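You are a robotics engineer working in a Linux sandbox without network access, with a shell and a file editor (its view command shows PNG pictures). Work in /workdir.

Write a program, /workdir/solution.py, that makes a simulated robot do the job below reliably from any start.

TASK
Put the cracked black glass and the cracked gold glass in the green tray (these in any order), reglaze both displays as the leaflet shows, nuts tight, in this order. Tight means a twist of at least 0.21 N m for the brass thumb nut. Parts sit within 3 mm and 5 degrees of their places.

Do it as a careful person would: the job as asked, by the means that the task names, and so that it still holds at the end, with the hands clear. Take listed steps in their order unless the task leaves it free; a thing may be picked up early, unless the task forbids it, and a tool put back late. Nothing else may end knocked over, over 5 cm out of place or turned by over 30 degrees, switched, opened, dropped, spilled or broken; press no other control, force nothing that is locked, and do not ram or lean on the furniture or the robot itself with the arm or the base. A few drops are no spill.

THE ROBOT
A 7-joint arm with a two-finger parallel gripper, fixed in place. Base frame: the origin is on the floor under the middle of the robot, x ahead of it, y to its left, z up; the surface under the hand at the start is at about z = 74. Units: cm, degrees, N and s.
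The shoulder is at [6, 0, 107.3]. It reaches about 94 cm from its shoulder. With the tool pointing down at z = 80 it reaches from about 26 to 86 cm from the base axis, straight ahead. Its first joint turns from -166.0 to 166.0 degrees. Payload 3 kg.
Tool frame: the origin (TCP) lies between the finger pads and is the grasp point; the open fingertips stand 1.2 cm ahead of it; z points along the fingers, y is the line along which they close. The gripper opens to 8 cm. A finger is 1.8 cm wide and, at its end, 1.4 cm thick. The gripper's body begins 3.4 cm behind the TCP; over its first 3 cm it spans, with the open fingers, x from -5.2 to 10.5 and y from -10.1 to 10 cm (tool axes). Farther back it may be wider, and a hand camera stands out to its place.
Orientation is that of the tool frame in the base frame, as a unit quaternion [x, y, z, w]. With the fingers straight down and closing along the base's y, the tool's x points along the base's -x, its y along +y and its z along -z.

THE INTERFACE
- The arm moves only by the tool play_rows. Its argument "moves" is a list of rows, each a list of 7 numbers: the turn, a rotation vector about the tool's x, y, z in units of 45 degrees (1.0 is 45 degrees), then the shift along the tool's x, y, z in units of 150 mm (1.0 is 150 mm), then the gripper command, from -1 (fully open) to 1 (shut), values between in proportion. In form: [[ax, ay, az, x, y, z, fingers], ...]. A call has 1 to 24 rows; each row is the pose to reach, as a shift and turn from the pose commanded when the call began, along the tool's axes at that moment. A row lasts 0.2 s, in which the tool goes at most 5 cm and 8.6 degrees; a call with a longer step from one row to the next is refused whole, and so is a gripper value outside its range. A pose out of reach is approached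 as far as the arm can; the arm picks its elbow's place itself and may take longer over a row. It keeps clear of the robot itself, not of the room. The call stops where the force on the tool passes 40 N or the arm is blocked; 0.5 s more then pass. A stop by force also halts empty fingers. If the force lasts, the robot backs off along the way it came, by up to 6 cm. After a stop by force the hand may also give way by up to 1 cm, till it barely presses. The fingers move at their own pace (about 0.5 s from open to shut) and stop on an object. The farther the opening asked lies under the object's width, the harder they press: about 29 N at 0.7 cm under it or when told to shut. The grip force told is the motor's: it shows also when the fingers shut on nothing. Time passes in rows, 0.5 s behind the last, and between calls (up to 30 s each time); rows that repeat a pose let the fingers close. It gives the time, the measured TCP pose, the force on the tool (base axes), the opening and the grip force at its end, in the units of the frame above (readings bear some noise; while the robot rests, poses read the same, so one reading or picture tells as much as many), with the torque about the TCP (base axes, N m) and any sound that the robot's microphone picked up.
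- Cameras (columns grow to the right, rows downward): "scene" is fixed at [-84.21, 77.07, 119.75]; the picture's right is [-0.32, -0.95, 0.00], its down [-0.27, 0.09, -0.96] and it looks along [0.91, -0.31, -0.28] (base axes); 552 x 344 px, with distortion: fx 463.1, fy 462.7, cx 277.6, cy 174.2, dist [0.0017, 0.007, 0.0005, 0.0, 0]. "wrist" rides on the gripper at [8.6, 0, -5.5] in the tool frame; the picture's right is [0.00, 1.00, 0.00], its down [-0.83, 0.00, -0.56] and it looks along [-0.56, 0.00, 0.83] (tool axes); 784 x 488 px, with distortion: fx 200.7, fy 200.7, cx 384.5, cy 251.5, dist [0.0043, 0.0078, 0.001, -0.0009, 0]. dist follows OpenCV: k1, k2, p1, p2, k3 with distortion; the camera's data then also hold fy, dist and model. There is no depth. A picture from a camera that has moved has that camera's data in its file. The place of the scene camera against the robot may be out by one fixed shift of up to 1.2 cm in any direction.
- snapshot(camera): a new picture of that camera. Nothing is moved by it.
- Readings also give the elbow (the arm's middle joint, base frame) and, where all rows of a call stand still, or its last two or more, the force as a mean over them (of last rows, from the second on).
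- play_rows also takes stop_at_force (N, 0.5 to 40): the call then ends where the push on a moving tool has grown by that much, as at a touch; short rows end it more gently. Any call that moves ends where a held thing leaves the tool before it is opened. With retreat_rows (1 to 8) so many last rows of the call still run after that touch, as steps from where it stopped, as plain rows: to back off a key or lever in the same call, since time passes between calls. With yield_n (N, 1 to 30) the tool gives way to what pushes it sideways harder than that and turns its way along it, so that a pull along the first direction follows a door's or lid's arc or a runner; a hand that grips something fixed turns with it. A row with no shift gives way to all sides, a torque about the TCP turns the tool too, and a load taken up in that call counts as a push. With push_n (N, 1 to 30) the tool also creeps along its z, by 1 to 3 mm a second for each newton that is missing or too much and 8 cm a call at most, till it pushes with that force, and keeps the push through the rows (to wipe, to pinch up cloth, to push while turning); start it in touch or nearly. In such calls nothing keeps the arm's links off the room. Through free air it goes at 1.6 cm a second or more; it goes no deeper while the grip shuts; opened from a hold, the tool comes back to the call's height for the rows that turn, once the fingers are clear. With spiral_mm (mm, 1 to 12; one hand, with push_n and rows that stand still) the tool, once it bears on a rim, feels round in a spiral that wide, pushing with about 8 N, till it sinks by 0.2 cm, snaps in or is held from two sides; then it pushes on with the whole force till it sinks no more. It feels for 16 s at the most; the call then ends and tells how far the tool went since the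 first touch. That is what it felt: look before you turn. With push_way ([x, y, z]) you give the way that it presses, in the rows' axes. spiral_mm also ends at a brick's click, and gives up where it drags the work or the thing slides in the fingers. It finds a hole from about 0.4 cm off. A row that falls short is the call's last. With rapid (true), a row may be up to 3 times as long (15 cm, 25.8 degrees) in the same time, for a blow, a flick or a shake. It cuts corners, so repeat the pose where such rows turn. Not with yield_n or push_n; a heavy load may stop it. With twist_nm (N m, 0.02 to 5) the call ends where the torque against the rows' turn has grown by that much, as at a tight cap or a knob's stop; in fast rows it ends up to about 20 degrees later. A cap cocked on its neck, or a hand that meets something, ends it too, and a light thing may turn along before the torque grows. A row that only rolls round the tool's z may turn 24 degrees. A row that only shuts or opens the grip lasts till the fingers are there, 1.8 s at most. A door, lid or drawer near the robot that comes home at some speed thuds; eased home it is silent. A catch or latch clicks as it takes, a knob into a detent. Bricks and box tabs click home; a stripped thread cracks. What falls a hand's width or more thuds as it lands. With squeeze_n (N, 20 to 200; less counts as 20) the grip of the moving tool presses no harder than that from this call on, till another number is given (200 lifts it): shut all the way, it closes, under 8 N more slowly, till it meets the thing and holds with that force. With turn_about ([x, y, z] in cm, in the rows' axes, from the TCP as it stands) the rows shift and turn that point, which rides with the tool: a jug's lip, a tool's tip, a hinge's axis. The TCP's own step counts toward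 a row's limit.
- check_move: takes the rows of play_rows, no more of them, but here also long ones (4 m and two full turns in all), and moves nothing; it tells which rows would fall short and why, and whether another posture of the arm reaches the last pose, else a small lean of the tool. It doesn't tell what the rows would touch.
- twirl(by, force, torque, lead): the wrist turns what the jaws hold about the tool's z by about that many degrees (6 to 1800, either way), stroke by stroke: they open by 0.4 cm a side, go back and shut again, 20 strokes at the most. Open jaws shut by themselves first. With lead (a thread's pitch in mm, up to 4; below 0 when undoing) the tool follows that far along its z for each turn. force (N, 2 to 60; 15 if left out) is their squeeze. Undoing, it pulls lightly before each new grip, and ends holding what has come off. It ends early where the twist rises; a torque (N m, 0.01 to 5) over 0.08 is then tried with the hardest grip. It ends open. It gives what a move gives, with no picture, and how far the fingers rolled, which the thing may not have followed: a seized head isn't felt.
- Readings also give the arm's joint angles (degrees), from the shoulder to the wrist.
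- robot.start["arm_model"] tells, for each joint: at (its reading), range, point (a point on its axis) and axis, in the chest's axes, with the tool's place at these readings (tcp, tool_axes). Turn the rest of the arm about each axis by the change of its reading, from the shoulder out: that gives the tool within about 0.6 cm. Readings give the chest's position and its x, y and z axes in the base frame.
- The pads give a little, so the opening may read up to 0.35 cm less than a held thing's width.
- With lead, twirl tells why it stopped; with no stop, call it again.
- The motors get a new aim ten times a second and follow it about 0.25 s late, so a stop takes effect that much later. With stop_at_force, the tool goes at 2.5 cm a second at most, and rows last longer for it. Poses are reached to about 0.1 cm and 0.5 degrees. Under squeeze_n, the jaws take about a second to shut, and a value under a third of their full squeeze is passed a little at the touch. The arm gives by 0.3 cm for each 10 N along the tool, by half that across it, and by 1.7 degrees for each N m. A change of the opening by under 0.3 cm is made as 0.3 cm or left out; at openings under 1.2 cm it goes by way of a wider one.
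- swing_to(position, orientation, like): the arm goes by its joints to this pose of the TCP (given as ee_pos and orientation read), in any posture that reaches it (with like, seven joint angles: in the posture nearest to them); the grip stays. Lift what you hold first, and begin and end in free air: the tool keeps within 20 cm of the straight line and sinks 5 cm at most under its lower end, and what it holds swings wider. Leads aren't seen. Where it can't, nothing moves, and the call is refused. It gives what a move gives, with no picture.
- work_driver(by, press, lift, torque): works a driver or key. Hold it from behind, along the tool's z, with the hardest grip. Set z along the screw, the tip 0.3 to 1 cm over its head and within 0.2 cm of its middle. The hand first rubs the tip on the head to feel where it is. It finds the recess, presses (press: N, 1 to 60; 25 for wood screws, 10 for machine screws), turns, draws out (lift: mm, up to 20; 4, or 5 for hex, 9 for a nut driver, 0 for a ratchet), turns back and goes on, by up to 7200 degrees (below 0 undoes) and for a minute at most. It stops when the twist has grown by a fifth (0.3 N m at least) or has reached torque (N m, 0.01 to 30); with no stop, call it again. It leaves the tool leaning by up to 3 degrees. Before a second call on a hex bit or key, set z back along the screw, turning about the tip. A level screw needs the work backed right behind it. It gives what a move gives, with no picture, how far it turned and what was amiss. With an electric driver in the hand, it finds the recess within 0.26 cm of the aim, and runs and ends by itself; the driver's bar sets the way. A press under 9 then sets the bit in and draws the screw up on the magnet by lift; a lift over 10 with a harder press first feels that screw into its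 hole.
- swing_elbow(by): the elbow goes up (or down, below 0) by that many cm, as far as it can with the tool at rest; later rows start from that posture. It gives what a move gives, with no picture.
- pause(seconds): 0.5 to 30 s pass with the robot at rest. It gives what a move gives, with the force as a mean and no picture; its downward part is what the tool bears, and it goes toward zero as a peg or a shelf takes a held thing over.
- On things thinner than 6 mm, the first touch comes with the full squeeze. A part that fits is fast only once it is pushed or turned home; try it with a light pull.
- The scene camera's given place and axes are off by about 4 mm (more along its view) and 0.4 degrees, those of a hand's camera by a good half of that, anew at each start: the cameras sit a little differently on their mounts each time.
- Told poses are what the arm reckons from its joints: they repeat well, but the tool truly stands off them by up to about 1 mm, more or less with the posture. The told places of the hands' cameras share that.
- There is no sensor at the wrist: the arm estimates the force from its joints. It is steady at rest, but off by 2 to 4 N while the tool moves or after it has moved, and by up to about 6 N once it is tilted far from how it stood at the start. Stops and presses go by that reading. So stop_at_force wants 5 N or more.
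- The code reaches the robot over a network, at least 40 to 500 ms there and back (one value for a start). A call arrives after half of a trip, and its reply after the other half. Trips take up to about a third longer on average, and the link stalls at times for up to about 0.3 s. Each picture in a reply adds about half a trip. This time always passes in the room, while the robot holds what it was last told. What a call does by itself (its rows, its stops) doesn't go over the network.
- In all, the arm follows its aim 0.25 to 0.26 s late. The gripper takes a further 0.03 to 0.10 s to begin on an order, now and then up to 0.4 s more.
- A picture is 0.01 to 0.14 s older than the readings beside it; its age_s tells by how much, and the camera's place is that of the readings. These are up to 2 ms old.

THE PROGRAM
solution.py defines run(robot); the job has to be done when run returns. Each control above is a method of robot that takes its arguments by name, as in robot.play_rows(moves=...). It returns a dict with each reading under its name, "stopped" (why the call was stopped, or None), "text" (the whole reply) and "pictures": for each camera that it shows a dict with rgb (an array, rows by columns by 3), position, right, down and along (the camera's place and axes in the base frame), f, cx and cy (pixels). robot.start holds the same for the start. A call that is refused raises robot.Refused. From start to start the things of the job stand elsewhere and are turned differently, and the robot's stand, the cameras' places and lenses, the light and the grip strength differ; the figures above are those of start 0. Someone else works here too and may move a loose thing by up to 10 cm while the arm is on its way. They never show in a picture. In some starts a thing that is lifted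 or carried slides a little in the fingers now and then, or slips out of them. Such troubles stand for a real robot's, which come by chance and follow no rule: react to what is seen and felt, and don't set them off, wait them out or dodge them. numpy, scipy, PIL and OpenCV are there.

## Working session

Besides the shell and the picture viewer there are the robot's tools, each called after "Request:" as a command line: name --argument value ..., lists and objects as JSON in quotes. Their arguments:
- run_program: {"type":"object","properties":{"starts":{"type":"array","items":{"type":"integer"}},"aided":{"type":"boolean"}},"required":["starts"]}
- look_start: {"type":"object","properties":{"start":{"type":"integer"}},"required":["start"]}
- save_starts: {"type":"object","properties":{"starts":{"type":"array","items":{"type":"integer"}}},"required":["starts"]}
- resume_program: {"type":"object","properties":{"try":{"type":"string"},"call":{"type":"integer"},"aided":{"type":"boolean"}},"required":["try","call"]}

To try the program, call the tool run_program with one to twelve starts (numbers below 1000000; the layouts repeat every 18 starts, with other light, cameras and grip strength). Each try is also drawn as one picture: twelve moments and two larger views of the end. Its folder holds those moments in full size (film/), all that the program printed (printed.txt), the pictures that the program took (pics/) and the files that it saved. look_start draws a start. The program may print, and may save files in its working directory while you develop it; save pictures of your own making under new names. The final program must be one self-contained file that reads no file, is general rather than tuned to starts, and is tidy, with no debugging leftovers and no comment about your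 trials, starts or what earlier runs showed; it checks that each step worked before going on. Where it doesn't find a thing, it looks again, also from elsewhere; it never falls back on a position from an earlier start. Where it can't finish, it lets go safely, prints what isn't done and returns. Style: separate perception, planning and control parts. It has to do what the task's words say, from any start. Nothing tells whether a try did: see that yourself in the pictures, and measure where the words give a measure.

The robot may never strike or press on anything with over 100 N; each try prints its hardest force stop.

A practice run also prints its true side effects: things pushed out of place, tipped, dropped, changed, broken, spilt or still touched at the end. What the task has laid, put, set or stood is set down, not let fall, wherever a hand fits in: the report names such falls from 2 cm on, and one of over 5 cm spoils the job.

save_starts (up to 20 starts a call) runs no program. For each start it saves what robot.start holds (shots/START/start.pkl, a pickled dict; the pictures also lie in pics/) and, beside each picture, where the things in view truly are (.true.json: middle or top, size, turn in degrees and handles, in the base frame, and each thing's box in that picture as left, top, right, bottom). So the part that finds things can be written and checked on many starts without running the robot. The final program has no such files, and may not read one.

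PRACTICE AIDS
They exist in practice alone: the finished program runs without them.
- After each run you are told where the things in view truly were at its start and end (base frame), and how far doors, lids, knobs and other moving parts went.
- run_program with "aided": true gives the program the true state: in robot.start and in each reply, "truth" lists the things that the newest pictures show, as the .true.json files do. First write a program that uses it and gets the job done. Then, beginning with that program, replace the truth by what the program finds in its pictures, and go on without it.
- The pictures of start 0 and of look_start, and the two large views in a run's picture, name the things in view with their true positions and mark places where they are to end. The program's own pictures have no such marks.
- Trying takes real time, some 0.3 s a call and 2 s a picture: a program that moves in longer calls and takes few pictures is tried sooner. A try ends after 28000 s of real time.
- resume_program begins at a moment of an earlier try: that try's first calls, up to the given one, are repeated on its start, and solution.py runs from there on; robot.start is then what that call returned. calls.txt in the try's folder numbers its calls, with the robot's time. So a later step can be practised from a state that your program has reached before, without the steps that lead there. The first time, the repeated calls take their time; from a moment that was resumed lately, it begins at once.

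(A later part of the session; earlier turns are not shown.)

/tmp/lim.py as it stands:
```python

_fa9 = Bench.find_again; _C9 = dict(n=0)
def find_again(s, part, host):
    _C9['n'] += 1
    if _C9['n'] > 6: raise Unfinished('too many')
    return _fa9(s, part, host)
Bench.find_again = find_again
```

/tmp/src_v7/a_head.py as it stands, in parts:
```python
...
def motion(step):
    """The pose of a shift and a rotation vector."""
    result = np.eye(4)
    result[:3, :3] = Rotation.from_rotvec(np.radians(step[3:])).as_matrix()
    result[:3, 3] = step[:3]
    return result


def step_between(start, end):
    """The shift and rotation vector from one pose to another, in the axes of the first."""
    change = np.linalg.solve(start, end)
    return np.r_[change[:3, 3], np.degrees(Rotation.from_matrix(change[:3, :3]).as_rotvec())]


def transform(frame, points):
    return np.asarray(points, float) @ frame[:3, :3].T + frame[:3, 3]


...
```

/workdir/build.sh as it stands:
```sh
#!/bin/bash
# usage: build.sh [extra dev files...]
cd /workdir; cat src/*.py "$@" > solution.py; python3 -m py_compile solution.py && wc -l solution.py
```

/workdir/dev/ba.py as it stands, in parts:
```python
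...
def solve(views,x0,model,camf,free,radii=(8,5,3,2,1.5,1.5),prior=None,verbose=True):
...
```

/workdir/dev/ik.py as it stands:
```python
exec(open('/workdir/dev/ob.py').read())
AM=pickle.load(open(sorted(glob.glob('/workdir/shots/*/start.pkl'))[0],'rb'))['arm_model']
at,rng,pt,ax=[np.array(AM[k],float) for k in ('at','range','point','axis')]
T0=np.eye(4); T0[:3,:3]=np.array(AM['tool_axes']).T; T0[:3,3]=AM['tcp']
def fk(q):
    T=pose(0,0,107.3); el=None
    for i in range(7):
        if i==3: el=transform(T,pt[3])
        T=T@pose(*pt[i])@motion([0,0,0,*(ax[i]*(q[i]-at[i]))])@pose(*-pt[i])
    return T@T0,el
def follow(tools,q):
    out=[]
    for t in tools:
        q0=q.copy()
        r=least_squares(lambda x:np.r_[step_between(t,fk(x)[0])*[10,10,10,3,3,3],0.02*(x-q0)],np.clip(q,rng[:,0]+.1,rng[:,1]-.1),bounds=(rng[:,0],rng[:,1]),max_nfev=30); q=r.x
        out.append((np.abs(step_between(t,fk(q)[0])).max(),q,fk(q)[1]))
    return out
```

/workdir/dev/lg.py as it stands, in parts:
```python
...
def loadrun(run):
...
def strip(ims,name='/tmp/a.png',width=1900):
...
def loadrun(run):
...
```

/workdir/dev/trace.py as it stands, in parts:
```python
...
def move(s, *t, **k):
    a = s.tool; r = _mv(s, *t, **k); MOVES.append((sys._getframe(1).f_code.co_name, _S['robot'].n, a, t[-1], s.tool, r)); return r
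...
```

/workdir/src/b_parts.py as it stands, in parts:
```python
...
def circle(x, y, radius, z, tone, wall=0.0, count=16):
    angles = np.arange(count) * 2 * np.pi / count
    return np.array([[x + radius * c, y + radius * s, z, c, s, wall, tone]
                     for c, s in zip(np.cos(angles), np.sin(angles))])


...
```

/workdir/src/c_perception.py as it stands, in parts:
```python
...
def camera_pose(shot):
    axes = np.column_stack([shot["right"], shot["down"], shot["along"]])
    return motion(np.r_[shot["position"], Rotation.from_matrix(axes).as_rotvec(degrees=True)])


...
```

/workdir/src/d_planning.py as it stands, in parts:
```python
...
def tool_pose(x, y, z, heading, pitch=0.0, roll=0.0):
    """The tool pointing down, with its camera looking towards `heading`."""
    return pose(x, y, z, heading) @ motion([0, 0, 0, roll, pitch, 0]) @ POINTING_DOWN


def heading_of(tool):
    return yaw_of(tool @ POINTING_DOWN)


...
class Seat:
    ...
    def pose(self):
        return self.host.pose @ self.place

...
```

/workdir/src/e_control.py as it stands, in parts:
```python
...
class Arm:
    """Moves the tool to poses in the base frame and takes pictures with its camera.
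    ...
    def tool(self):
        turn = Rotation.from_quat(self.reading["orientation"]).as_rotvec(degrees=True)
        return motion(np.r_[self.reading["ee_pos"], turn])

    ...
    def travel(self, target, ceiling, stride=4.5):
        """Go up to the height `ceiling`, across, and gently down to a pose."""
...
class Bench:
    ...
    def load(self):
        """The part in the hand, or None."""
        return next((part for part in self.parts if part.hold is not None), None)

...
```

```bash
cd /workdir; cat runs/082_start703/trace.txt | cut -c1-150 | head -30; for r in 070_start711 071_start711 072_start711; do grep -o "_N = dict(done=[0-9]*, more=[0-9]*" runs/$r/solution.py; head -3 runs/$r/trace.txt | cut -c1-150; done; sed -n 898,910p runs/068_start711/calls.txt
```

```text
start
  locate bonding mould
  #5 locate       (-0.03 -0.05 0.07 y0.1 t0.1,0.1) m0.54 moved 0.08/0.2
   same
  LOOK_FOR new white glass #5
   found (13.42 -5.88 -0.85 y-1.1 t0.3,25.3) m0.69 NEW_GLASS
   taken as NEW_GLASS (13.42 -5.88 -0.53 y-1.1 t0.3,25.3)
  drag plan True cpu 18
  SHOVE #15 (13.51 -5.88 0.85 y164.8 t-0.0,-0.0) by [ -0.32 -12.  ]
  #17 refresh      (13.42 -5.89 -0.83 y-1.7 t1.4,22.6) m0.59 moved 0.30/3.0
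  #19 STOP lower<_lower<shove: in row 16: the force on the tool changed by as much as was ask F=[1.2, -0.8, 1.9] w=2.19
  pedestals 
  put_back holding=False
  locate bonding mould
  #25 locate       (-0.03 -0.04 0.07 y0.2 t0.1,0.0) m0.65 moved 0.09/0.2
   same
  LOOK_FOR new white glass #25
   found (13.31 -15.32 -1.86 y-2.1 t0.3,-2.9) m0.77 NEW_GLASS
   taken as NEW_GLASS (13.31 -15.32 -1.86 y-2.1 t0.3,-2.9)
new white glass at (13.31 -15.32 -1.86 y-2.1 t0.3,-2.9) t=480.8 #35
  #38 refresh      (13.29 -15.31 -1.79 y-2.0 t0.1,-3.0) m0.79 moved 0.07/0.3
  grasp h90 [ 0.03  2.   -0.1 ] lean 0 open 7.2
  #42 refresh      (13.29 -15.31 -1.82 y-2.1 t0.0,-4.1) m0.74 moved 0.03/1.1
  #48 measure_hold (-4.14 -0.05 3.49 y-0.0 t-0.4,1.0) m0.86 moved 0.04/0.9 hold[2.05 0.01 1.24]
  #51 measure_hold (-4.14 -0.04 1.74 y-0.0 t-0.2,0.3) m0.96 moved 0.00/0.3 hold[2.05 0.   1.24]
  #55 STOP lower<_lower<place: in row 4: the force on the tool changed by as much as was aske F=[0.2, -0.5, 0.1] w=5.68
  #56 measure_hold (-4.26 0.13 1.28 y-0.0 t3.1,-0.1) m0.97 moved 0.06/2.5 hold[2.05 0.   1.3 ]
  #59 measure_hold (-4.25 -0.08 1.75 y-0.0 t-0.0,0.2) m0.95 moved 0.01/0.0 hold[2.05 0.   1.3 ]
  LEAD_IN
  #67 measure_hold (-4.23 -0.04 0.88 y-0.0 t0.0,-0.0) m0.95 moved 0.01/0.1 hold[2.04 0.   1.29]
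start
mould [51.54 11.09 76.09] -90.07 cal [ 0.04 -0.05 -0.48  0.38 -0.02  0.26 -0.84  0.18 -0.35 -0.  ]
  #28 take_stock   (0.49 25.40 -2.00 y-2.9 t0.0,-0.0) m0.00 moved 0.10/0.1
898 2005.4 s play_rows
899 2006.6 s play_rows
900 2006.8 s snapshot
901 2009.3 s play_rows
902 2012.3 s play_rows
903 2012.5 s snapshot
904 2014.0 s play_rows
905 2015.3 s play_rows
906 2018.1 s play_rows
907 2019.7 s play_rows
908 2019.9 s snapshot
909 2021.6 s play_rows
910 2021.7 s snapshothead: cannot open 'runs/071_start711/trace.txt' for reading: No such file or directory
head: cannot open 'runs/072_start711/trace.txt' for reading: No such file or directory
```

```bash
cd /workdir; ls runs | tail -3; ls runs/070_start711 runs/071_start711 runs/072_start711; cat runs/070_start711/trace.txt | cut -c1-170 | tail -5; python3 - <<'E'
exec(open('/workdir/dev/lg.py').read())
M,cal,E=loadrun('068_start711')
calls=[int(l.split()[0]) for l in open('runs/068_start711/calls.txt') if 'snapshot' in l]
print(len(calls),len(E))
for c,e in zip(calls,E):
    if 780<c<925:
        R=np.linalg.solve(M,e['tool']); print(c,e['call'],R[:3,3],round(heading_of(R)))
E
```

```text
080_start700
081_start704
082_start703
runs/070_start711:
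calls.txt
film
film.png
log.pkl
moves.pkl
pics
printed.txt
solution.py
trace.txt

runs/071_start711:
calls.txt
film
film.png
pics
printed.txt
solution.py

runs/072_start711:
calls.txt
film
film.png
pics
printed.txt
solution.py
  #564 twirl 150 rolled 1.0 strokes 2 z79.99 q7 -65.4 t1166.5 the twist at the wrist rose to the torque asked for
  #570 gap 0.05 (-9.80 -0.03 2.30 y-0.1 t0.1,-0.0)
  RESISTS True 31.7 -2/13 1/13 16/13 10/9 22/7 45/7 21/11 1/13 4/13 8/9 -4/7 14/7 31/11 21/13 4/13 -4/151
  put_back holding=False
real 1177s cpu 29s pictures 142
407 407
782 846 [-15.29 -13.13   4.83] -176
785 849 [-15.37 -13.18   0.42] -176
790 854 [-4.19  2.05  3.28] 90
791 855 [-4.19  2.05  3.29] 90
793 857 [-4.22  2.02  1.68] 90
798 862 [-4.18  2.04  1.31] 90
801 865 [-4.18  2.03  5.35] 90
804 868 [ -1.03 -17.2    2.89] -178
806 870 [ -0.73 -17.16   2.89] -178
809 873 [ -0.75 -17.17  -0.66] -178
814 878 [ 0.09 -6.41  4.52] 1
815 879 [ 0.09 -6.41  4.52] 1
817 881 [ 0.06 -6.43  2.87] 0
822 887 [ 0.08 -6.4   2.1 ] 0
825 890 [ 0.04 -6.47  6.09] 0
829 894 [-0.9  15.76  2.95] 154
835 900 [-0.84 15.73 -0.58] 154
839 904 [-0.07  6.42  4.63] 180
840 905 [-0.07  6.42  4.62] 180
842 907 [-0.01  6.47  2.84] -180
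847 912 [-0.01  6.43  2.06] -180
850 915 [0.03 6.53 5.97] -180
853 918 [20.61 -7.39  5.26] 92
859 924 [20.66 -7.24  0.89] 92
864 929 [ 8.32 -5.16 13.01] 90
866 931 [16.32 -5.1  13.02] 90
868 933 [15.81 -6.75 12.98] 150
870 935 [15.79 -6.79 12.96] 90
872 937 [15.81 -6.78 12.98] 30
874 940 [-4.01  1.04 12.96] 90
876 942 [ 4.01  1.06 13.03] 90
879 945 [15.79 -7.77  3.46] 165
885 951 [ 10.02 -11.43  13.04] 90
887 953 [ 18.03 -11.49  13.04] 90
889 955 [ 10.03 -11.47  12.95] 90
891 957 [ 18.07 -11.43  13.01] 90
893 959 [ 14.17 -11.05  13.01] 150
895 961 [ 14.23 -11.06  13.02] 90
897 963 [ 14.22 -11.05  13.01] 30
900 966 [ 14.28 -15.72   3.19] 92
903 969 [ 14.37 -15.75  -0.85] 92
908 974 [ 2.53 -6.01 12.95] 90
910 976 [10.54 -6.01 12.96] 90
912 978 [27.97 -7.99 23.96] 90
914 981 [-0.03 -7.93 23.96] 90
916 983 [-30.03  -7.88  23.97] 90
918 985 [-24.45  -9.79  12.99] 150
920 987 [-24.43  -9.88  13.03] 90
922 989 [-24.37  -9.88  12.99] 30
924 991 [-35.95   0.05  20.01] 110
```

```bash
cd /workdir; python3 dev/mk2.py 068_start711 6 1 /tmp/lim.py
```

```text
2028 solution.py
['tray', 'glass', 'glass', 'pad', 'pad', 'glass', 'display', 'bar', 'bar', 'nut', 'nut', 'plate', 'glass', 'display'] 6 2
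```

Request:
resume_program --try "068_start711" --call 903

```text
start 711: the program ran to its end; ended at 2110 s after 54 calls; force stops 1, the hardest at 45 N; side effects: none; picture: runs/083_start711/film.png
truly, at the start (base frame, cm): cracked black glass middle [40.0, 39.3, 76.8], turned -76.0 degrees; scrap top [64.1, 35.3, 74.4], turned -112.0 degrees; cracked gold glass middle [42.1, 30.3, 76.8], turned -76.0 degrees; bare display middle [38.4, 38.9, 76.6], turned -76.0 degrees; new white glass middle [42.2, -9.6, 76.6], turned -88.0 degrees; orange press pad middle [43.7, 50.8, 76.7], turned -105.0 degrees; black guide bar middle [67.2, 11.9, 74.7], turned -116.0 degrees; bare display middle [40.6, 30.0, 76.6], turned -76.0 degrees; new white glass middle [42.6, -18.8, 76.6], turned -88.0 degrees; orange press pad middle [61.6, 53.7, 76.7], turned -79.0 degrees; black guide bar middle [34.3, 12.1, 74.7], turned -88.0 degrees; clear press plate middle [59.2, -18.1, 75.7], turned 96.0 degrees; brass thumb nut middle [41.2, -27.7, 74.7], turned 131.0 degrees; brass thumb nut middle [32.2, -14.3, 74.7], turned 80.0 degrees; bonding mould middle [51.5, 11.1, 76.8], turned -90.0 degrees; display rest middle [39.5, 34.4, 75.2], turned -76.0 degrees
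truly, at the end (base frame, cm): cracked black glass middle [63.4, 33.9, 74.7], turned -113.0 degrees; scrap top [64.1, 35.3, 74.4], turned -113.0 degrees; cracked gold glass middle [64.6, 36.8, 74.5], turned -112.0 degrees; bare display middle [51.5, 15.2, 76.7], turned -90.0 degrees; new white glass middle [51.5, 15.3, 76.9], turned -90.0 degrees; orange press pad middle [43.7, 50.8, 76.7], turned -105.0 degrees; black guide bar middle [57.9, 11.1, 76.7], turned -90.0 degrees; bare display middle [51.5, 6.9, 76.7], turned -90.0 degrees; new white glass middle [42.5, -18.8, 76.6], turned -88.0 degrees; orange press pad middle [61.6, 53.7, 76.7], turned -79.0 degrees; black guide bar middle [45.1, 11.1, 76.7], turned 90.0 degrees; clear press plate middle [59.2, -18.1, 75.7], turned 96.0 degrees; brass thumb nut middle [41.2, -27.7, 74.7], turned 131.0 degrees; brass thumb nut middle [32.2, -14.3, 74.7], turned 80.0 degrees; bonding mould middle [51.5, 11.1, 76.8], turned -90.0 degrees; display rest middle [39.2, 35.4, 75.2], turned -77.0 degrees
Stopped: enough. Not done: lay the new glasses; lay the press pads; set the press plate over the studs; put the nuts on the studs; run the nuts down; tighten the nuts.
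```

```bash
cd /workdir; cut -c1-150 runs/083_start711/trace.txt | head -24
```

```text
start
  locate bonding mould
  #5 locate       (-0.03 -0.06 0.03 y0.1 t0.0,0.0) m0.73 moved 0.07/0.1
   same
  LOOK_FOR new white glass #5
   found (14.22 -12.13 -2.05 y2.2 t0.4,-0.1) m0.87 NEW_GLASS
   taken as NEW_GLASS (14.22 -12.13 -2.00 y2.2 t0.0,-0.0)
new white glass at (14.22 -12.13 -2.00 y2.2 t0.0,-0.0) t=2048.2 #15
  #18 refresh      (14.20 -12.03 -2.03 y2.0 t-0.0,0.0) m0.81 moved 0.11/0.1
  grasp h90 [ 0.  -3.7 -0.2] lean 0 open 7.2
  #23 STOP lower<_lower<pick: in row 12: the force on the tool changed by as much as was ask F=[-3.3, -1.5, 1.3] w=7.24
  #24 refresh      (14.19 -12.05 -2.03 y2.1 t-0.0,0.0) m0.90 moved 0.04/0.1
  #30 measure_hold (-4.20 -0.03 3.49 y0.3 t0.1,-0.1) m0.94 moved 0.05/0.2 hold[-3.62  0.04  1.23]
  #33 measure_hold (-4.23 -0.05 1.81 y-0.2 t0.1,-0.1) m0.99 moved 0.01/0.0 hold[-3.61  0.04  1.23]
  #37 STOP lower<_lower<place: in row 3: the force on the tool changed by as much as was aske F=[-2.2, -2.8, 2.3] w=5.68
  #38 measure_hold (-4.14 -0.01 1.45 y-0.2 t0.2,-0.4) m1.00 moved 0.02/0.3 hold[-3.61  0.03  1.21]
  #41 measure_hold (-4.29 -0.01 1.74 y0.3 t-0.2,0.1) m0.99 moved 0.01/0.1 hold[-3.6   0.03  1.21]
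  LEAD_IN
  #49 measure_hold (-4.21 0.01 0.94 y0.2 t0.3,0.1) m0.79 moved 0.00/0.2 hold[-3.61  0.03  1.21]
  #52 check        (-4.22 0.17 0.79 y0.2 t-0.7,-0.0) m0.78 moved 0.16/1.1
  put_back holding=False
real 96s cpu 20s pictures 17
```

Request:
resume_program --try "068_start711" --call 906

```text
start 711: the program ran to its end; ended at 2136 s after 69 calls; force stops 0; side effects: none; picture: runs/084_start711/film.png
truly, at the start (base frame, cm): cracked black glass middle [40.0, 39.3, 76.8], turned -76.0 degrees; scrap top [64.1, 35.3, 74.4], turned -112.0 degrees; cracked gold glass middle [42.1, 30.3, 76.8], turned -76.0 degrees; bare display middle [38.4, 38.9, 76.6], turned -76.0 degrees; new white glass middle [42.2, -9.6, 76.6], turned -88.0 degrees; orange press pad middle [43.7, 50.8, 76.7], turned -105.0 degrees; black guide bar middle [67.2, 11.9, 74.7], turned -116.0 degrees; bare display middle [40.6, 30.0, 76.6], turned -76.0 degrees; new white glass middle [42.6, -18.8, 76.6], turned -88.0 degrees; orange press pad middle [61.6, 53.7, 76.7], turned -79.0 degrees; black guide bar middle [34.3, 12.1, 74.7], turned -88.0 degrees; clear press plate middle [59.2, -18.1, 75.7], turned 96.0 degrees; brass thumb nut middle [41.2, -27.7, 74.7], turned 131.0 degrees; brass thumb nut middle [32.2, -14.3, 74.7], turned 80.0 degrees; bonding mould middle [51.5, 11.1, 76.8], turned -90.0 degrees; display rest middle [39.5, 34.4, 75.2], turned -76.0 degrees
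truly, at the end (base frame, cm): cracked black glass middle [63.4, 33.9, 74.7], turned -113.0 degrees; scrap top [64.1, 35.3, 74.4], turned -113.0 degrees; cracked gold glass middle [64.6, 36.8, 74.5], turned -112.0 degrees; bare display middle [52.2, 14.5, 76.7], turned -85.0 degrees; new white glass middle [52.2, 14.5, 76.9], turned -84.0 degrees; orange press pad middle [43.7, 50.8, 76.7], turned -105.0 degrees; black guide bar middle [59.0, 11.0, 76.7], turned -84.0 degrees; bare display middle [53.0, 6.2, 76.7], turned -84.0 degrees; new white glass middle [42.5, -18.8, 76.6], turned -88.0 degrees; orange press pad middle [61.6, 53.7, 76.7], turned -79.0 degrees; black guide bar middle [46.2, 9.7, 76.7], turned 96.0 degrees; clear press plate middle [59.2, -18.1, 75.7], turned 96.0 degrees; brass thumb nut middle [41.2, -27.7, 74.7], turned 131.0 degrees; brass thumb nut middle [32.2, -14.3, 74.7], turned 80.0 degrees; bonding mould middle [52.6, 10.4, 76.8], turned -84.0 degrees; green tray middle [64.1, 35.3, 75.2], turned -113.0 degrees
Stopped: enough. Not done: lay the new glasses; lay the press pads; set the press plate over the studs; put the nuts on the studs; run the nuts down; tighten the nuts.
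```

```bash
cd /workdir; for r in 074 075 076 077 078 079 080; do d=$(ls -d runs/${r}_*); echo "=== $d"; awk '/^def run\(robot\)/{n++} n>=2' $d/solution.py | tail -n +5 | cut -c1-260; cat $d/o.txt 2>/dev/null | cut -c1-200 | head -24; done
```

```text
=== runs/074_start700
    def show(n, r=None): print(n, arm.tool[:3, 3].round(1), arm.reading['joint angles'], arm.reading['elbow'], arm.reading['t'], r, arm.reading['text'].split('\n')[-1][:200])
    show('start')
    arm.reading = robot.swing_elbow(by=30); arm.aim = arm.tool; show('elbow')
    show('travel', arm.travel(tool_pose(54, 11, 100, 0), 100))
    try:
        t = tool_pose(40, 25, 108, 0)
        arm.reading = robot.swing_to(position=t[:3, 3].tolist(), orientation=Rotation.from_matrix(t[:3, :3]).as_quat().tolist(), like=[36, -10, 0, 135, 0, 55, 36]); arm.aim = arm.tool; show('swing')
    except robot.Refused as e: print('refused', e)
    show('travel', arm.travel(tool_pose(54, 11, 100, 0), 100))
    arm.reading = robot.swing_elbow(by=30); arm.aim = arm.tool; show('elbow')
=== runs/075_start700
    def show(n, r=None): print(n, arm.tool[:3, 3].round(1), arm.reading['joint angles'], arm.reading['elbow'], arm.reading['t'], r, arm.reading['text'].split('\n')[-1][:100])
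    show('start')
    for b in (70, 45):
      try:
        t = pose(6, yaw=b) @ tool_pose(48, 0, 109, -b)
        arm.reading = robot.swing_to(position=t[:3, 3].tolist(), orientation=Rotation.from_matrix(t[:3, :3]).as_quat().tolist(), like=[b, -10, 0, 135, 0, 55, b]); arm.aim = arm.tool; show('swing')
        break
      except robot.Refused as e: print('refused', e)
    for t in (tool_pose(35, 47, 98, 50), tool_pose(-5, 60, 90, 50), tool_pose(57, 13, 90, 50), tool_pose(15, 33, 90, 50), tool_pose(40, 0, 90, 50),tool_pose(15, 33, 90, 140), tool_pose(40, 0, 90, 50)):
        show('travel', arm.travel(t, 90))
    arm.reading = robot.swing_elbow(by=30); arm.aim = arm.tool; show('elbow')
=== runs/076_start700
    def show(n, r=None): print(n, arm.tool[:3, 3].round(1), arm.reading['joint angles'], arm.reading['elbow'], arm.reading['t'], r, [l[:150] for l in arm.reading['text'].split('\n') if 'short' in l or 'elbow went' in l])
    show('start')
    b = arm.kinematics.bearing(arm.tool)
    for r in (45, 50, 55):
        show('out', arm.move(pose(6, yaw=b) @ tool_pose(r, 0, 109, -b)))
    arm.reading = robot.swing_elbow(by=30); arm.aim = arm.tool; show('elbow')
    for b in (105, 90, 75, 60):
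        show('round', arm.move(pose(6, yaw=b) @ tool_pose(55, 0, 109, -b)))
    arm.reading = robot.swing_elbow(by=30); arm.aim = arm.tool; show('elbow')
    for t in (tool_pose(35, 47, 98, 50), tool_pose(-5, 60, 90, 50), tool_pose(57, 13, 90, 50), tool_pose(15, 33, 90, 50), tool_pose(40, 0, 90, 50),tool_pose(15, 33, 90, 140), tool_pose(40, 0, 90, 50)):
        show('travel', arm.travel(t, 90))
    arm.reading = robot.swing_elbow(by=30); arm.aim = arm.tool; show('elbow')
    try:
        t = arm.tool; b = arm.kinematics.bearing(t)
        arm.reading = robot.swing_to(position=t[:3, 3].tolist(), orientation=Rotation.from_matrix(t[:3, :3]).as_quat().tolist(), like=[b, -10, 0, 135, 0, 55, b - 50]); arm.aim = arm.tool; show('swing')
    except robot.Refused as e: print('refused', e)
=== runs/077_start700
    def show(n, r=None): print(n, arm.tool[:3, 3].round(1), arm.reading['joint angles'], arm.reading['elbow'], r, [l[-80:] for l in arm.reading['text'].split('\n') if 'short' in l or 'elbow went' in l], file=out, flush=True)
    def swing(t, like=None):
        try:
            arm.reading = robot.swing_to(position=t[:3, 3].tolist(), orientation=Rotation.from_matrix(t[:3, :3]).as_quat().tolist(), **(dict(like=like) if like else {})); arm.aim = arm.tool; show('swing'); return True
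        except robot.Refused as e: print('refused', t[:3, 3].round(), like, e, file=out, flush=True)
    show('start')
    for t in (tool_pose(5, 45, 109, 0), tool_pose(35, 47, 98, 50), tool_pose(-12.7, 35.2, 109, 60)):
        s = step_between(arm.tool, t); print(robot.check_move(moves=[[*map(float, s[3:] / 45), *map(float, s[:3] / 15), -1.0]])['text'][-500:], file=out, flush=True)
    for h in (30, 60, 90):
        show('turn', arm.move(tool_pose(-12.7, 35.2, 109, h)))
    arm.reading = robot.swing_elbow(by=30); arm.aim = arm.tool; show('elbow')
    swing(pose(6, yaw=90) @ tool_pose(48, 0, 109, 0), [90, -10, 0, 135, 0, 55, 0]) or swing(pose(6, yaw=90) @ tool_pose(48, 0, 109, 0))
    for t in (tool_pose(35, 47, 98, 50), tool_pose(-5, 60, 90, 50), tool_pose(57, 13, 90, 50)):
        show('travel', arm.travel(t, 90))
start [-12.7  35.2 109.1] [55.5, -47.3, 52.1, 140.4, 36.7, 76.5, 86.7] [-10.61, -12.59, 132.49] None []
would fall short: row 1 (row 1: the arm would meet the robot's body; short by 13.1 cm and 0.0 degrees; another posture of the arm reaches the last pose)
would fall short: row 1 (row 1: the arm would meet the robot's body; short by 43.2 cm and 43.0 degrees; another posture of the arm reaches the last pose)
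every row is in reach
turn [-12.7  35.2 109. ] [59.9, -43.7, 49.4, 141.1, 33.3, 73.8, 59.8] [-8.39, -12.38, 133.8] None []
turn [-12.7  35.2 109. ] [60.0, -43.9, 49.4, 141.3, 33.4, 73.6, 29.7] [-8.41, -12.49, 133.82] None []
turn [-12.7  35.2 109. ] [59.8, -44.0, 49.6, 141.2, 33.4, 73.9, -0.4] [-8.51, -12.51, 133.8] None []
elbow [-12.7  35.2 109. ] [59.8, -44.0, 49.6, 141.2, 33.4, 73.9, -0.4] [-8.51, -12.51, 133.8] None []
refused [  6.  48. 109.] [90, -10, 0, 135, 0, 55, 0] it found no way there; nothing moved
refused [  6.  48. 109.] None it found no way there; nothing moved
travel [ -5.2  37.1 107.3] [21.1, -81.6, 59.6, 140.2, 60.6, 102.2, -28.7] [-25.19, -4.41, 116.11] the arm fell short [" 5 (row 5: the arm would meet the robot's body; short by 3.9 cm and 3.0 degrees)"
travel [ -5.2  37.1 107.3] [21.1, -81.6, 59.5, 140.2, 60.6, 102.2, -28.6] [-25.2, -4.39, 116.01] the arm fell short [" 2 (row 2: the arm would meet the robot's body; short by 1.2 cm and 1.0 degrees)"]
travel [ -5.2  37.1 107.3] [21.1, -81.6, 59.5, 140.2, 60.6, 102.2, -28.6] [-25.2, -4.39, 116.01] the arm fell short [" 2 (row 2: the arm would meet the robot's body; short by 1.4 cm and 1.0 degrees)"]
=== runs/078_start700
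    def chk(*ts):
        S = [step_between(arm.tool, t) for t in ts]
        r = robot.check_move(moves=[[*map(float, s[3:] / 45), *map(float, s[:3] / 15), -1.0] for s in S])['text']
        return 'OK' if 'every row' in r else r[17:].replace("the arm would meet the robot's body", 'BODY').replace('another posture of the arm reaches the last pose', 'AP')[:70]
    T = tool_pose(35, 47, 98, 50)
    for z in (85, 95, 109, 120, 130):
        for r in (-6, 0, 12, 25):
            d = unit(118) * r
            w = tool_pose(-12.7 + d[0], 35.2 + d[1], z, 30)
            print(z, r, chk(w, at_height(T, z), T), file=out, flush=True)
    print(arm.move(tool_pose(-15, 45, 112, 60)), arm.move(tool_pose(-15, 45, 112, 90, -35)), arm.reading['joint angles'], file=out, flush=True)
    arm.look()
85 -6  row 1, 2, 3 (row 1: BODY; short by 13.7 cm and 17.0 degrees; AP)
85 0  row 2, 3 (row 2: BODY; short by 40.5 cm and 17.0 degrees; AP)
85 12  row 2, 3 (row 2: BODY; short by 39.9 cm and 15.0 degrees; AP)
85 25  row 2, 3 (row 2: BODY; short by 37.0 cm and 12.0 degrees; AP)
95 -6  row 1, 2, 3 (row 1: BODY; short by 8.6 cm and 17.0 degrees; AP)
95 0  row 2, 3 (row 2: BODY; short by 40.5 cm and 16.0 degrees; AP)
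95 12  row 2, 3 (row 2: BODY; short by 38.8 cm and 15.0 degrees; AP)
95 25  row 2, 3 (row 2: BODY; short by 36.8 cm and 12.0 degrees; AP)
109 -6  row 1, 2, 3 (row 1: BODY; short by 4.3 cm and 21.0 degrees; AP)
109 0  row 2, 3 (row 2: BODY; short by 41.8 cm and 17.0 degrees; AP)
109 12  row 2, 3 (row 2: BODY; short by 41.2 cm and 16.0 degrees; AP)
109 25  row 1, 2, 3 (row 1: BODY; short by 1.1 cm and 1.0 degrees; AP)
120 -6  row 1, 2, 3 (row 1: BODY; short by 7.3 cm and 18.0 degrees; AP)
120 0  row 2, 3 (row 2: BODY; short by 44.1 cm and 18.0 degrees; AP)
120 12  row 2, 3 (row 2: BODY; short by 47.3 cm and 17.0 degrees; AP)
120 25  row 1, 2, 3 (row 1: BODY; short by 4.6 cm and 5.0 degrees; AP)
130 -6  row 1, 2, 3 (row 1: BODY; short by 13.0 cm and 18.0 degrees; AP)
130 0  row 1, 2, 3 (row 1: BODY; short by 8.2 cm and 12.0 degrees; AP)
130 12  row 1, 2, 3 (row 1: BODY; short by 1.1 cm and 1.0 degrees; AP)
130 25  row 1, 2, 3 (row 1: BODY; short by 8.7 cm and 8.0 degrees; AP)
None None [35.9, -79.6, 65.8, 140.9, 76.5, 63.5, -21.1]
=== runs/079_start700
    for t in (tool_pose(-17, 44, 109, 60), tool_pose(-17, 44, 109, 60, 0, 0) @ pose(yaw=-80), tool_pose(-17, 44, 112, 200), tool_pose(-17, 44, 112, 270), tool_pose(-17, 40, 115, 270, -30), tool_pose(-17, 36, 120, 270, -55)):
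        print(arm.move(t), arm.tool[:3, 3], arm.reading['joint angles'], arm.reading['elbow'], file=out, flush=True)
        arm.look()
None [-17.06  44.   109.01] [24.4, -59.7, 70.3, 121.9, 54.3, 89.0, 17.4] [-20.79, -3.58, 125.7]
None [-16.96  43.98 109.02] [24.4, -59.8, 70.2, 122.0, 54.5, 89.0, -62.7] [-20.79, -3.59, 125.6]
None [-17.02  44.02 112.01] [23.2, -60.4, 67.3, 118.8, 53.7, 93.2, -122.6] [-20.79, -3.2, 125.7]
None [-16.97  43.96 112.01] [23.4, -60.2, 67.4, 118.9, 53.2, 92.8, -192.5] [-20.71, -3.3, 125.8]
None [-16.99  40.01 114.97] [3.7, -62.9, 70.1, 98.8, 50.4, 132.2, -197.8] [-21.3, 6.0, 124.19]
the arm fell short [-17.03  38.35 117.1 ] [-1.8, -61.7, 72.3, 91.6, 47.1, 143.9, -199.7] [-20.39, 8.71, 124.51]
=== runs/080_start700
    def chk(*ts):
        S = [step_between(arm.tool, t) for t in ts]
        r = robot.check_move(moves=[[*map(float, s[3:] / 45), *map(float, s[:3] / 15), -1.0] for s in S])['text']
        return 'OK' if 'every row' in r else r[17:].replace("the arm would meet the robot's body", 'BODY').replace('another posture of the arm reaches the last pose', 'AP')[:110]
    def show(n, r=None): print(n, arm.tool[:3, 3].round(1), arm.reading['joint angles'], arm.reading['elbow'], r, file=out, flush=True)
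    good = None
    for h in (90, 45):
      for top, y in ((140, -8), (135, -20), (125, -30), (150, 0)):
        W = [tool_pose(*p, h) for p in ((-25, 38, 112), (-38, 25, 115), (-40, 5, 120), (-28, y - 4, top - 5), (6, y, top), (35, y / 2, top - 10), (45, 10, 112))]
        r = chk(*W); print(h, top, y, r, file=out, flush=True)
        if r == 'OK' and good is None: good = W
    for t in good or ():
        r = arm.play(arm.kinematics.path(arm.tool, 0, [t], 4.5)) if 0 else None
        s = step_between(arm.tool, t); n = int(max(np.linalg.norm(s[:3]) / 4, np.linalg.norm(s[3:]) / 7)) + 1; a = arm.tool
        show('go', arm.play([a @ motion(s * k / n) for k in range(1, n + 1)] + [t] * 2))
    if good:
        arm.reading = robot.swing_elbow(by=30); arm.aim = arm.tool; show('elbow')
        for t in (tool_pose(35, 47, 98, 50), tool_pose(-5, 60, 90, 50), tool_pose(57, 13, 90, 50)):
            show('travel', arm.travel(t, 90))
90 140 -8 OK
90 135 -20 OK
90 125 -30  row 6, 7 (row 6: joint 1, 2 at its end (1 is at the shoulder); short by 27.4 cm and 0.0 degrees; AP)
90 150 0 OK
45 140 -8 OK
45 135 -20 OK
45 125 -30  row 4, 5, 6, 7 (row 4: joint 2, 7 at its end (1 is at the shoulder); short by 2.2 cm and 0.0 degrees; AP)
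45 150 0 OK
go [-25.  38. 112.] [55.0, -31.6, 63.7, 123.1, 29.3, 74.1, 16.2] [-7.79, -6.68, 136.1] None
go [-38.  25. 115.] [65.7, -38.6, 67.7, 115.8, 35.6, 82.5, 32.9] [-8.11, -12.59, 134.02] None
go [-40.   5. 120.] [87.4, -52.1, 57.9, 115.4, 42.3, 96.5, 47.9] [-2.01, -21.91, 130.2] None
go [-28. -12. 135.] [104.8, -59.8, 38.3, 101.4, 40.4, 124.2, 62.2] [7.22, -24.51, 128.81] None
go [  6.   -8.  140.1] [128.3, -73.9, 4.5, 105.7, 8.3, 148.1, 46.6] [22.91, -22.39, 124.0] None
go [ 22.4  -5.6 134.4] [142.0, -88.1, -5.0, 109.5, -12.3, 158.3, 40.5] [31.09, -18.71, 116.6] stopped in row 6: the arm was blocked (forearm on something outside); the commanded pose is now the measur
go [ 21.9  -4.6 134.8] [142.1, -87.0, -5.4, 109.9, -12.8, 157.1, 40.2] [31.0, -18.5, 117.2] stopped in row 2: the arm was blocked; the commanded pose is now the measured one
elbow [ 21.9  -4.6 134.8] [29.3, -63.1, -12.3, 120.8, -13.5, 121.4, -73.2] [-14.51, -13.51, 128.8] None
travel [35.1 47.  98.1] [22.2, 8.6, 36.7, 123.9, -6.8, 49.4, 12.8] [14.61, 8.8, 137.59] None
travel [-4.9 60.2 90. ] [63.0, 29.7, 39.7, 112.5, -26.0, 46.9, 67.2] [10.91, 21.3, 131.6] None
travel [56.8 12.7 89.8] [1.5, 11.6, 12.3, 132.6, -3.7, 36.2, -33.2] [20.18, 2.09, 136.61] None
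```

```bash
cd /workdir; python3 - <<'E'
exec(open('/workdir/dev/ik.py').read())
print(at,rng.tolist(),pt,ax,sep='\n')
def chain(q):
    T=pose(0,0,107.3); P=[]
    for i in range(7):
        P.append(transform(T,pt[i]))
        T=T@pose(*pt[i])@motion([0,0,0,*(ax[i]*(q[i]-at[i]))])@pose(*-pt[i])
    return np.array(P),T@T0
for n,q in dict(A=[55.5,-47.3,52.1,140.4,36.7,76.5,86.7],A2=[59.8,-44.0,49.6,141.2,33.4,73.9,0],B=[21.1,-81.6,59.6,140.2,60.6,102.2,-28.7],C=[24.4,-59.7,70.3,121.9,54.3,89,17],D=[3.7,-62.9,70.1,98.8,50.4,132.2,-197],E=[-1.8,-61.7,72.3,91.6,47.1,143.9,-199],F=[35.9,-79.6,65.8,140.9,76.5,63.5,-21.1],G=[55.0,-31.6,63.7,123.1,29.3,74.1,16.2],H=[65.7,-38.6,67.7,115.8,35.6,82.5,32.9]).items():
    P,T=chain(np.array(q,float)); print(n,'j3',P[2].round(1),'elbow',P[3].round(1),'wrist',P[4].round(1),P[5].round(1),'flange',P[6].round(1),'tool',T[:3,3].round(1))
E
ls runs/079_start700/pics runs/078_start700/pics runs/081_start704/pics | grep png | tr '\n' ' '; cat runs/081_start704/o.txt
```

```text
[ 73.46  -8.51   0.36 126.77   0.08  61.74  73.77]
[[-164.0, 164.0], [-99.0, 99.0], [-164.0, 164.0], [6.0, 174.0], [-164.0, 164.0], [-33.0, 179.0], [-209.0, 119.0]]
[[ 6.    0.    0.  ]
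 [ 6.    0.    0.  ]
 [ 4.67 -4.48 31.25]
 [ 6.94  3.35 32.47]
 [17.47 39.58 21.56]
 [17.47 39.58 21.56]
 [19.92 48.04 10.86]]
[[ 0.    0.    1.  ]
 [-0.96  0.28  0.  ]
 [-0.04 -0.14  0.99]
 [-0.96  0.28 -0.  ]
 [ 0.25  0.85 -0.47]
 [-0.96  0.28  0.  ]
 [-0.    0.   -1.  ]]
A j3 [ -7.1 -19.1 128.7] elbow [-10.6 -12.6 132.5] wrist [-13.2  26.5 129.9] [-13.2  26.5 129.9] flange [-12.7  35.3 119.2] tool [-12.7  35.2 109.2]
A2 j3 [ -5. -19. 130.] elbow [ -8.5 -12.5 133.7] wrist [-12.8  26.3 129.7] [-12.8  26.3 129.7] flange [-12.7  35.1 119. ] tool [-12.7  35.1 109. ]
B j3 [-23.2 -11.3 111.9] elbow [-25.2  -4.4 116. ] wrist [-10.3  29.9 128. ] [-10.3  29.9 128. ] flange [ -5.3  37.1 117.3] tool [ -5.3  37.1 107.3]
C j3 [-18.8 -11.3 123.2] elbow [-20.8  -3.6 125.6] wrist [-19.   35.4 129.7] [-19.   35.4 129.7] flange [-17.1  44.  119. ] tool [-17.  44. 109.]
D j3 [-22.1  -1.8 121.7] elbow [-21.3   6.  124.2] wrist [-19.6  43.  137.1] [-19.6  43.  137.1] flange [-17.   45.  123.7] tool [-17.  40. 115.]
E j3 [-21.8   0.9 122.3] elbow [-20.4   8.7 124.5] wrist [-20.   45.5 138.2] [-20.   45.5 138.2] flange [-17.   44.8 124.7] tool [-17.   38.3 117.1]
F j3 [-19.2 -18.2 113. ] elbow [-23.1 -11.8 116.3] wrist [-18.   26.4 124.2] [-18.   26.4 124.2] flange [-14.9  39.2 120.2] tool [-14.9  45.  112. ]
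G j3 [ -3.5 -13.6 134.2] elbow [ -7.8  -6.8 136.1] wrist [-22.5  29.5 132.7] [-22.5  29.5 132.7] flange [-25.   37.9 122. ] tool [-25.1  38.  112. ]
H j3 [ -2.1 -18.  132. ] elbow [ -8.1 -12.6 133.9] wrist [-33.2  17.5 135.7] [-33.2  17.5 135.7] flange [-38.   25.  125.1] tool [-38.   25.  115.1]
004_wrist.png 028_wrist.png 004_wrist.png 007_wrist.png 009_wrist.png 012_wrist.png 014_wrist.png 017_wrist.png 019_wrist.png 001_wrist.png 003_wrist.png 006_wrist.png 008_wrist.png 011_wrist.png 013_wrist.png 016_wrist.png 018_wrist.png None [ 45.04  25.05 111.98] [71.2, -20.2, -34.8, 128.9, -12.0, 68.5, -47.6] [9.0, -5.9, 139.32]
None [ 35.01  35.   120.02] [94.3, -24.8, -36.1, 119.7, -14.6, 81.1, -126.9] [11.37, -6.79, 138.8]
None [ 24.98  35.03 125.04] [99.3, -6.8, -47.6, 99.2, 21.7, 122.5, -140.7] [11.7, 2.8, 139.29]
None [ 20.02  34.99 129.97] [94.8, 3.6, -50.3, 95.9, 48.2, 146.7, -132.7] [11.7, 7.7, 138.49]
None [ 19.98  35.03 129.99] [103.5, -13.2, -44.3, 98.0, 24.0, 124.1, -129.4] [11.89, -0.11, 139.41]
None [ 15.04  49.46 129.91] [81.6, 40.9, -29.2, 25.2, 39.3, 159.5, -155.8] [13.8, 25.3, 126.52]
None [ 11.97  44.97 130.06] [63.9, 33.0, 9.5, 55.8, 48.7, 165.4, -124.9] [15.38, 22.19, 129.39]
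```

Request:
look_start --start 700

```text
t: 0.0
ee_pos: [-12.71, 35.24, 109.12]
orientation: [0.0, 1.0, -0.001, 0.0]
wrist_force: [0.0, 0.0, 0.0]
ft_torque: [0.0, 0.0, 0.0]
grip_width: 8.02
gripper_force: 0.1
joint angles: [55.5, -47.3, 52.1, 140.4, 36.7, 76.5, 86.7]
elbow: [-10.61, -12.59, 132.49]
chest position: [-0.02, -0.01, 107.29]
chest axes: [[1.0, 0.0004, 0.0], [-0.0004, 1.0, 0.0], [0.0, 0.0, 1.0]]
pictures: runs/085_start700/pics/000_scene.png, runs/085_start700/pics/000_wrist.png
```

View /workdir/runs/085_start700/pics/000_scene.png

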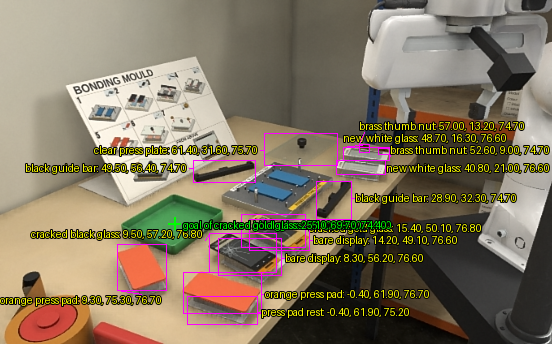

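```bash
cd /workdir; python3 - <<'E'
import json
print(json.load(open('runs/085_start700/pics/000_scene.json')))
E
```

```text
{'position': [-57.15, 64.64, 123.92], 'right': [-0.2103, -0.9776, 0.0], 'down': [-0.4259, 0.0916, -0.9001], 'along': [0.88, -0.1893, -0.4356], 'f': 431.2, 'cx': 277.6, 'cy': 174.2, 'fy': 430.9, 'dist': [0.0017, 0.007, 0.0005, 0.0, 0], 'model': 'radial', 'age_s': 0.109}
```

```bash
cd /workdir; python3 - <<'E'
exec(open('/workdir/dev/lg.py').read())
fs=['079_start700/pics/012','079_start700/pics/014','079_start700/pics/017','079_start700/pics/019','081_start704/pics/011','081_start704/pics/016']
ims=[]
for f in fs:
    im=np.asarray(Image.open(f'runs/{f}_wrist.png').convert('RGB')).copy(); j=json.load(open(f'runs/{f}_wrist.json')); print(f,j['position'],j['along'])
    C=camera_pose(j)
    for z in range(70,160,10):
        p=np.linalg.solve(C,[-16.8,13.9,z,1])
        if p[2]>1: 
            u,v=j['f']*p[0]/p[2]+j['cx'],j['f']*p[1]/p[2]+j['cy']
            if abs(u)<2000 and abs(v)<2000: cv2.circle(im,(int(u),int(v)),2,(255,0,255),-1); cv2.putText(im,str(z),(int(u)+4,int(v)),0,.4,(255,255,0),1)
    ims.append(cv2.resize(im,None,fx=.8,fy=.8,interpolation=cv2.INTER_AREA))
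strip(ims)
E
```

```text
079_start700/pics/012 [-8.98, 46.89, 117.43] [-0.5321, -0.1893, -0.8252]
079_start700/pics/014 [-17.0, 52.51, 117.44] [0.0015, -0.56, -0.8285]
079_start700/pics/017 [-17.0, 50.16, 115.38] [-0.0021, -0.8995, -0.437]
079_start700/pics/019 [-17.08, 48.41, 115.68] [0.0003, -0.9642, -0.2649]
081_start704/pics/011 [27.05, 37.52, 123.08] [-0.8872, -0.327, 0.3254]
081_start704/pics/016 [20.18, 57.94, 127.73] [-0.5054, -0.8409, -0.1934]
```

View /tmp/a.png

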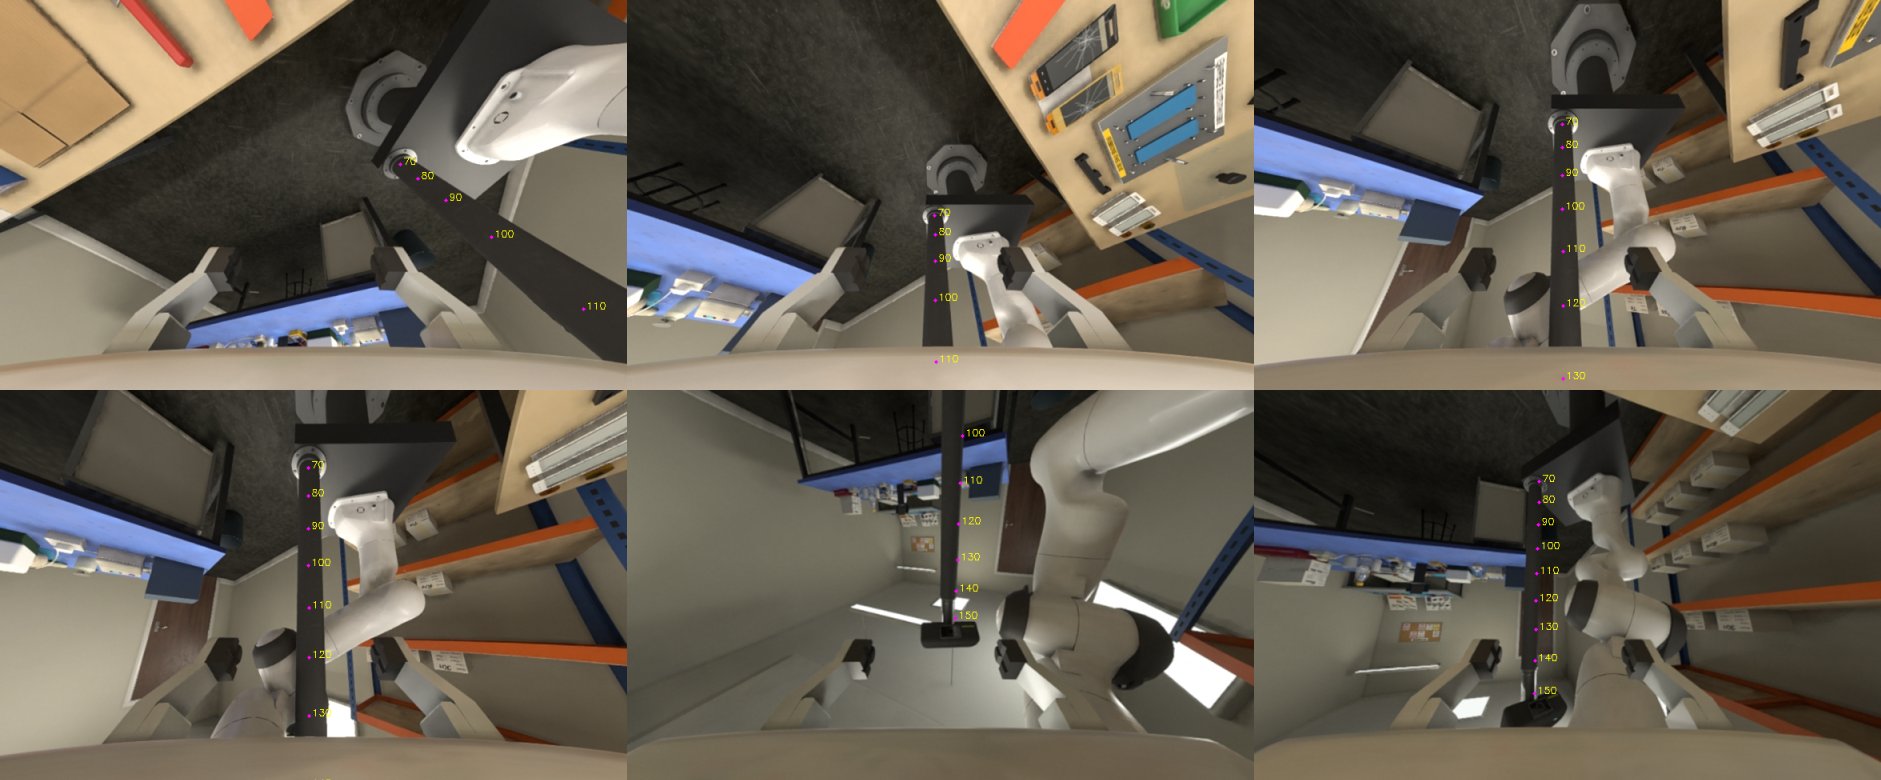

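```bash
cd /workdir; cat > /tmp/t1.py <<'E'

def run(robot):
    st = robot.start; st.setdefault('arm_model', dict(point=[[5.97, 0, 0]]))
    if 'wrist' not in (st.get('pictures') or {}): st['pictures'] = robot.snapshot(camera='wrist')['pictures']
    arm = Arm(robot); out = open('o.txt', 'w')
    def show(n, r=None): print(n, arm.tool[:3, 3].round(1), arm.reading['joint angles'], arm.reading['elbow'], arm.reading['t'], r, file=out, flush=True)
    def swing(t, like=None):
        try:
            arm.reading = robot.swing_to(position=t[:3, 3].tolist(), orientation=Rotation.from_matrix(t[:3, :3]).as_quat().tolist(), **(dict(like=like) if like else {})); arm.aim = arm.tool; show('swing', arm.reading['stopped']); return True
        except robot.Refused as e: print('refused', t[:3, 3].round(), like, e, file=out, flush=True)
    s = step_between(arm.tool, tool_pose(35, 47, 98, 50)); r = robot.check_move(moves=[[*map(float, s[3:] / 45), *map(float, s[:3] / 15), -1.0]]); print({k: v for k, v in r.items() if k != 'pictures'}, file=out)
    for b in (135, 150, 165, 180, 195):
        show('go', arm.move(pose(6, yaw=b) @ tool_pose(45, 0, 116, -45)))
        if any(swing(pose(6, yaw=g) @ tool_pose(r, 0, z, 0), [g, -10, 0, 125, 0, 60, 0]) for g, r, z in ((60, 40, 116), (20, 36, 120), (30, 25, 135))): break
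    for t in (tool_pose(35, 47, 98, 50),):
        show('travel', arm.travel(t, 90))
E
./build.sh /tmp/t1.py
```

```text
1911 solution.py
```

Request:
resume_program --try "069_start700" --call 3

```text
start 700: the program ran to its end; ended at 20 s after 7 calls; force stops 0; side effects: none; picture: runs/086_start700/film.png
truly, at the start (base frame, cm): cracked black glass middle [9.5, 57.2, 76.8], turned -50.0 degrees; scrap top [25.1, 69.7, 74.4], turned -43.0 degrees; cracked gold glass middle [15.4, 50.1, 76.8], turned -50.0 degrees; bare display middle [8.3, 56.2, 76.6], turned -50.0 degrees; new white glass middle [40.8, 21.0, 76.6], turned -31.0 degrees; orange press pad middle [-0.4, 61.9, 76.7], turned -36.0 degrees; black guide bar middle [49.5, 56.4, 74.7], turned 109.0 degrees; bare display middle [14.2, 49.1, 76.6], turned -50.0 degrees; new white glass middle [48.7, 16.3, 76.6], turned -31.0 degrees; orange press pad middle [9.3, 75.3, 76.7], turned -71.0 degrees; black guide bar middle [28.9, 32.3, 74.7], turned 140.0 degrees; clear press plate middle [61.4, 31.6, 75.7], turned -45.0 degrees; brass thumb nut middle [57.0, 13.2, 74.7], turned -40.0 degrees; brass thumb nut middle [52.6, 9.0, 74.7], turned 116.0 degrees; press pad rest middle [-0.4, 61.9, 75.2], turned -36.0 degrees
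truly, at the end (base frame, cm): cracked black glass middle [9.5, 57.2, 76.8], turned -50.0 degrees; scrap top [25.1, 69.7, 74.4], turned -43.0 degrees; cracked gold glass middle [15.4, 50.1, 76.8], turned -50.0 degrees; bare display middle [8.3, 56.2, 76.6], turned -50.0 degrees; new white glass middle [40.8, 21.0, 76.6], turned -31.0 degrees; orange press pad middle [-0.4, 61.9, 76.7], turned -36.0 degrees; black guide bar middle [49.5, 56.4, 74.7], turned 109.0 degrees; bare display middle [14.2, 49.1, 76.6], turned -50.0 degrees; new white glass middle [48.7, 16.3, 76.6], turned -31.0 degrees; orange press pad middle [9.3, 75.3, 76.7], turned -71.0 degrees; black guide bar middle [28.9, 32.3, 74.7], turned 140.0 degrees; clear press plate middle [61.4, 31.6, 75.7], turned -45.0 degrees; brass thumb nut middle [57.0, 13.2, 74.7], turned -40.0 degrees; brass thumb nut middle [52.6, 9.0, 74.7], turned 116.0 degrees; bonding mould middle [35.6, 44.3, 76.8], turned -45.0 degrees; display rest middle [11.2, 52.6, 75.2], turned -50.0 degrees
```

```bash
cd /workdir; cut -c1-400 $(ls -d runs/* | tail -1)/o.txt
```

```text
{'stopped': None, 'text': "would fall short: row 1 (row 1: the arm would meet the robot's body; short by 43.2 cm and 43.0 degrees; another posture of the arm reaches the last pose)", 'would fall short': "row 1 (row 1: the arm would meet the robot's body; short by 43.2 cm and 43.0 degrees; another posture of the arm reaches the last pose)"}
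go [-25.8  31.8 116. ] [76.1, -32.6, 48.1, 125.6, 24.2, 78.4, 24.2] [-2.89, -10.48, 136.9] 6.8 None
refused [ 26.  35. 116.] [60, -10, 0, 125, 0, 60, 0] it found no way there; nothing moved
refused [ 40.  12. 120.] [20, -10, 0, 125, 0, 60, 0] it found no way there; nothing moved
swing [ 27.7  12.5 135. ] [29.1, -46.5, 0.4, 116.9, 0.3, 109.4, -0.4] [-9.11, -8.39, 135.02] 15.9 None
travel [34.8 46.9 97.9] [36.1, 7.4, 22.6, 124.4, -3.3, 49.1, 10.9] [13.51, 9.39, 137.71] 20.1 None
```

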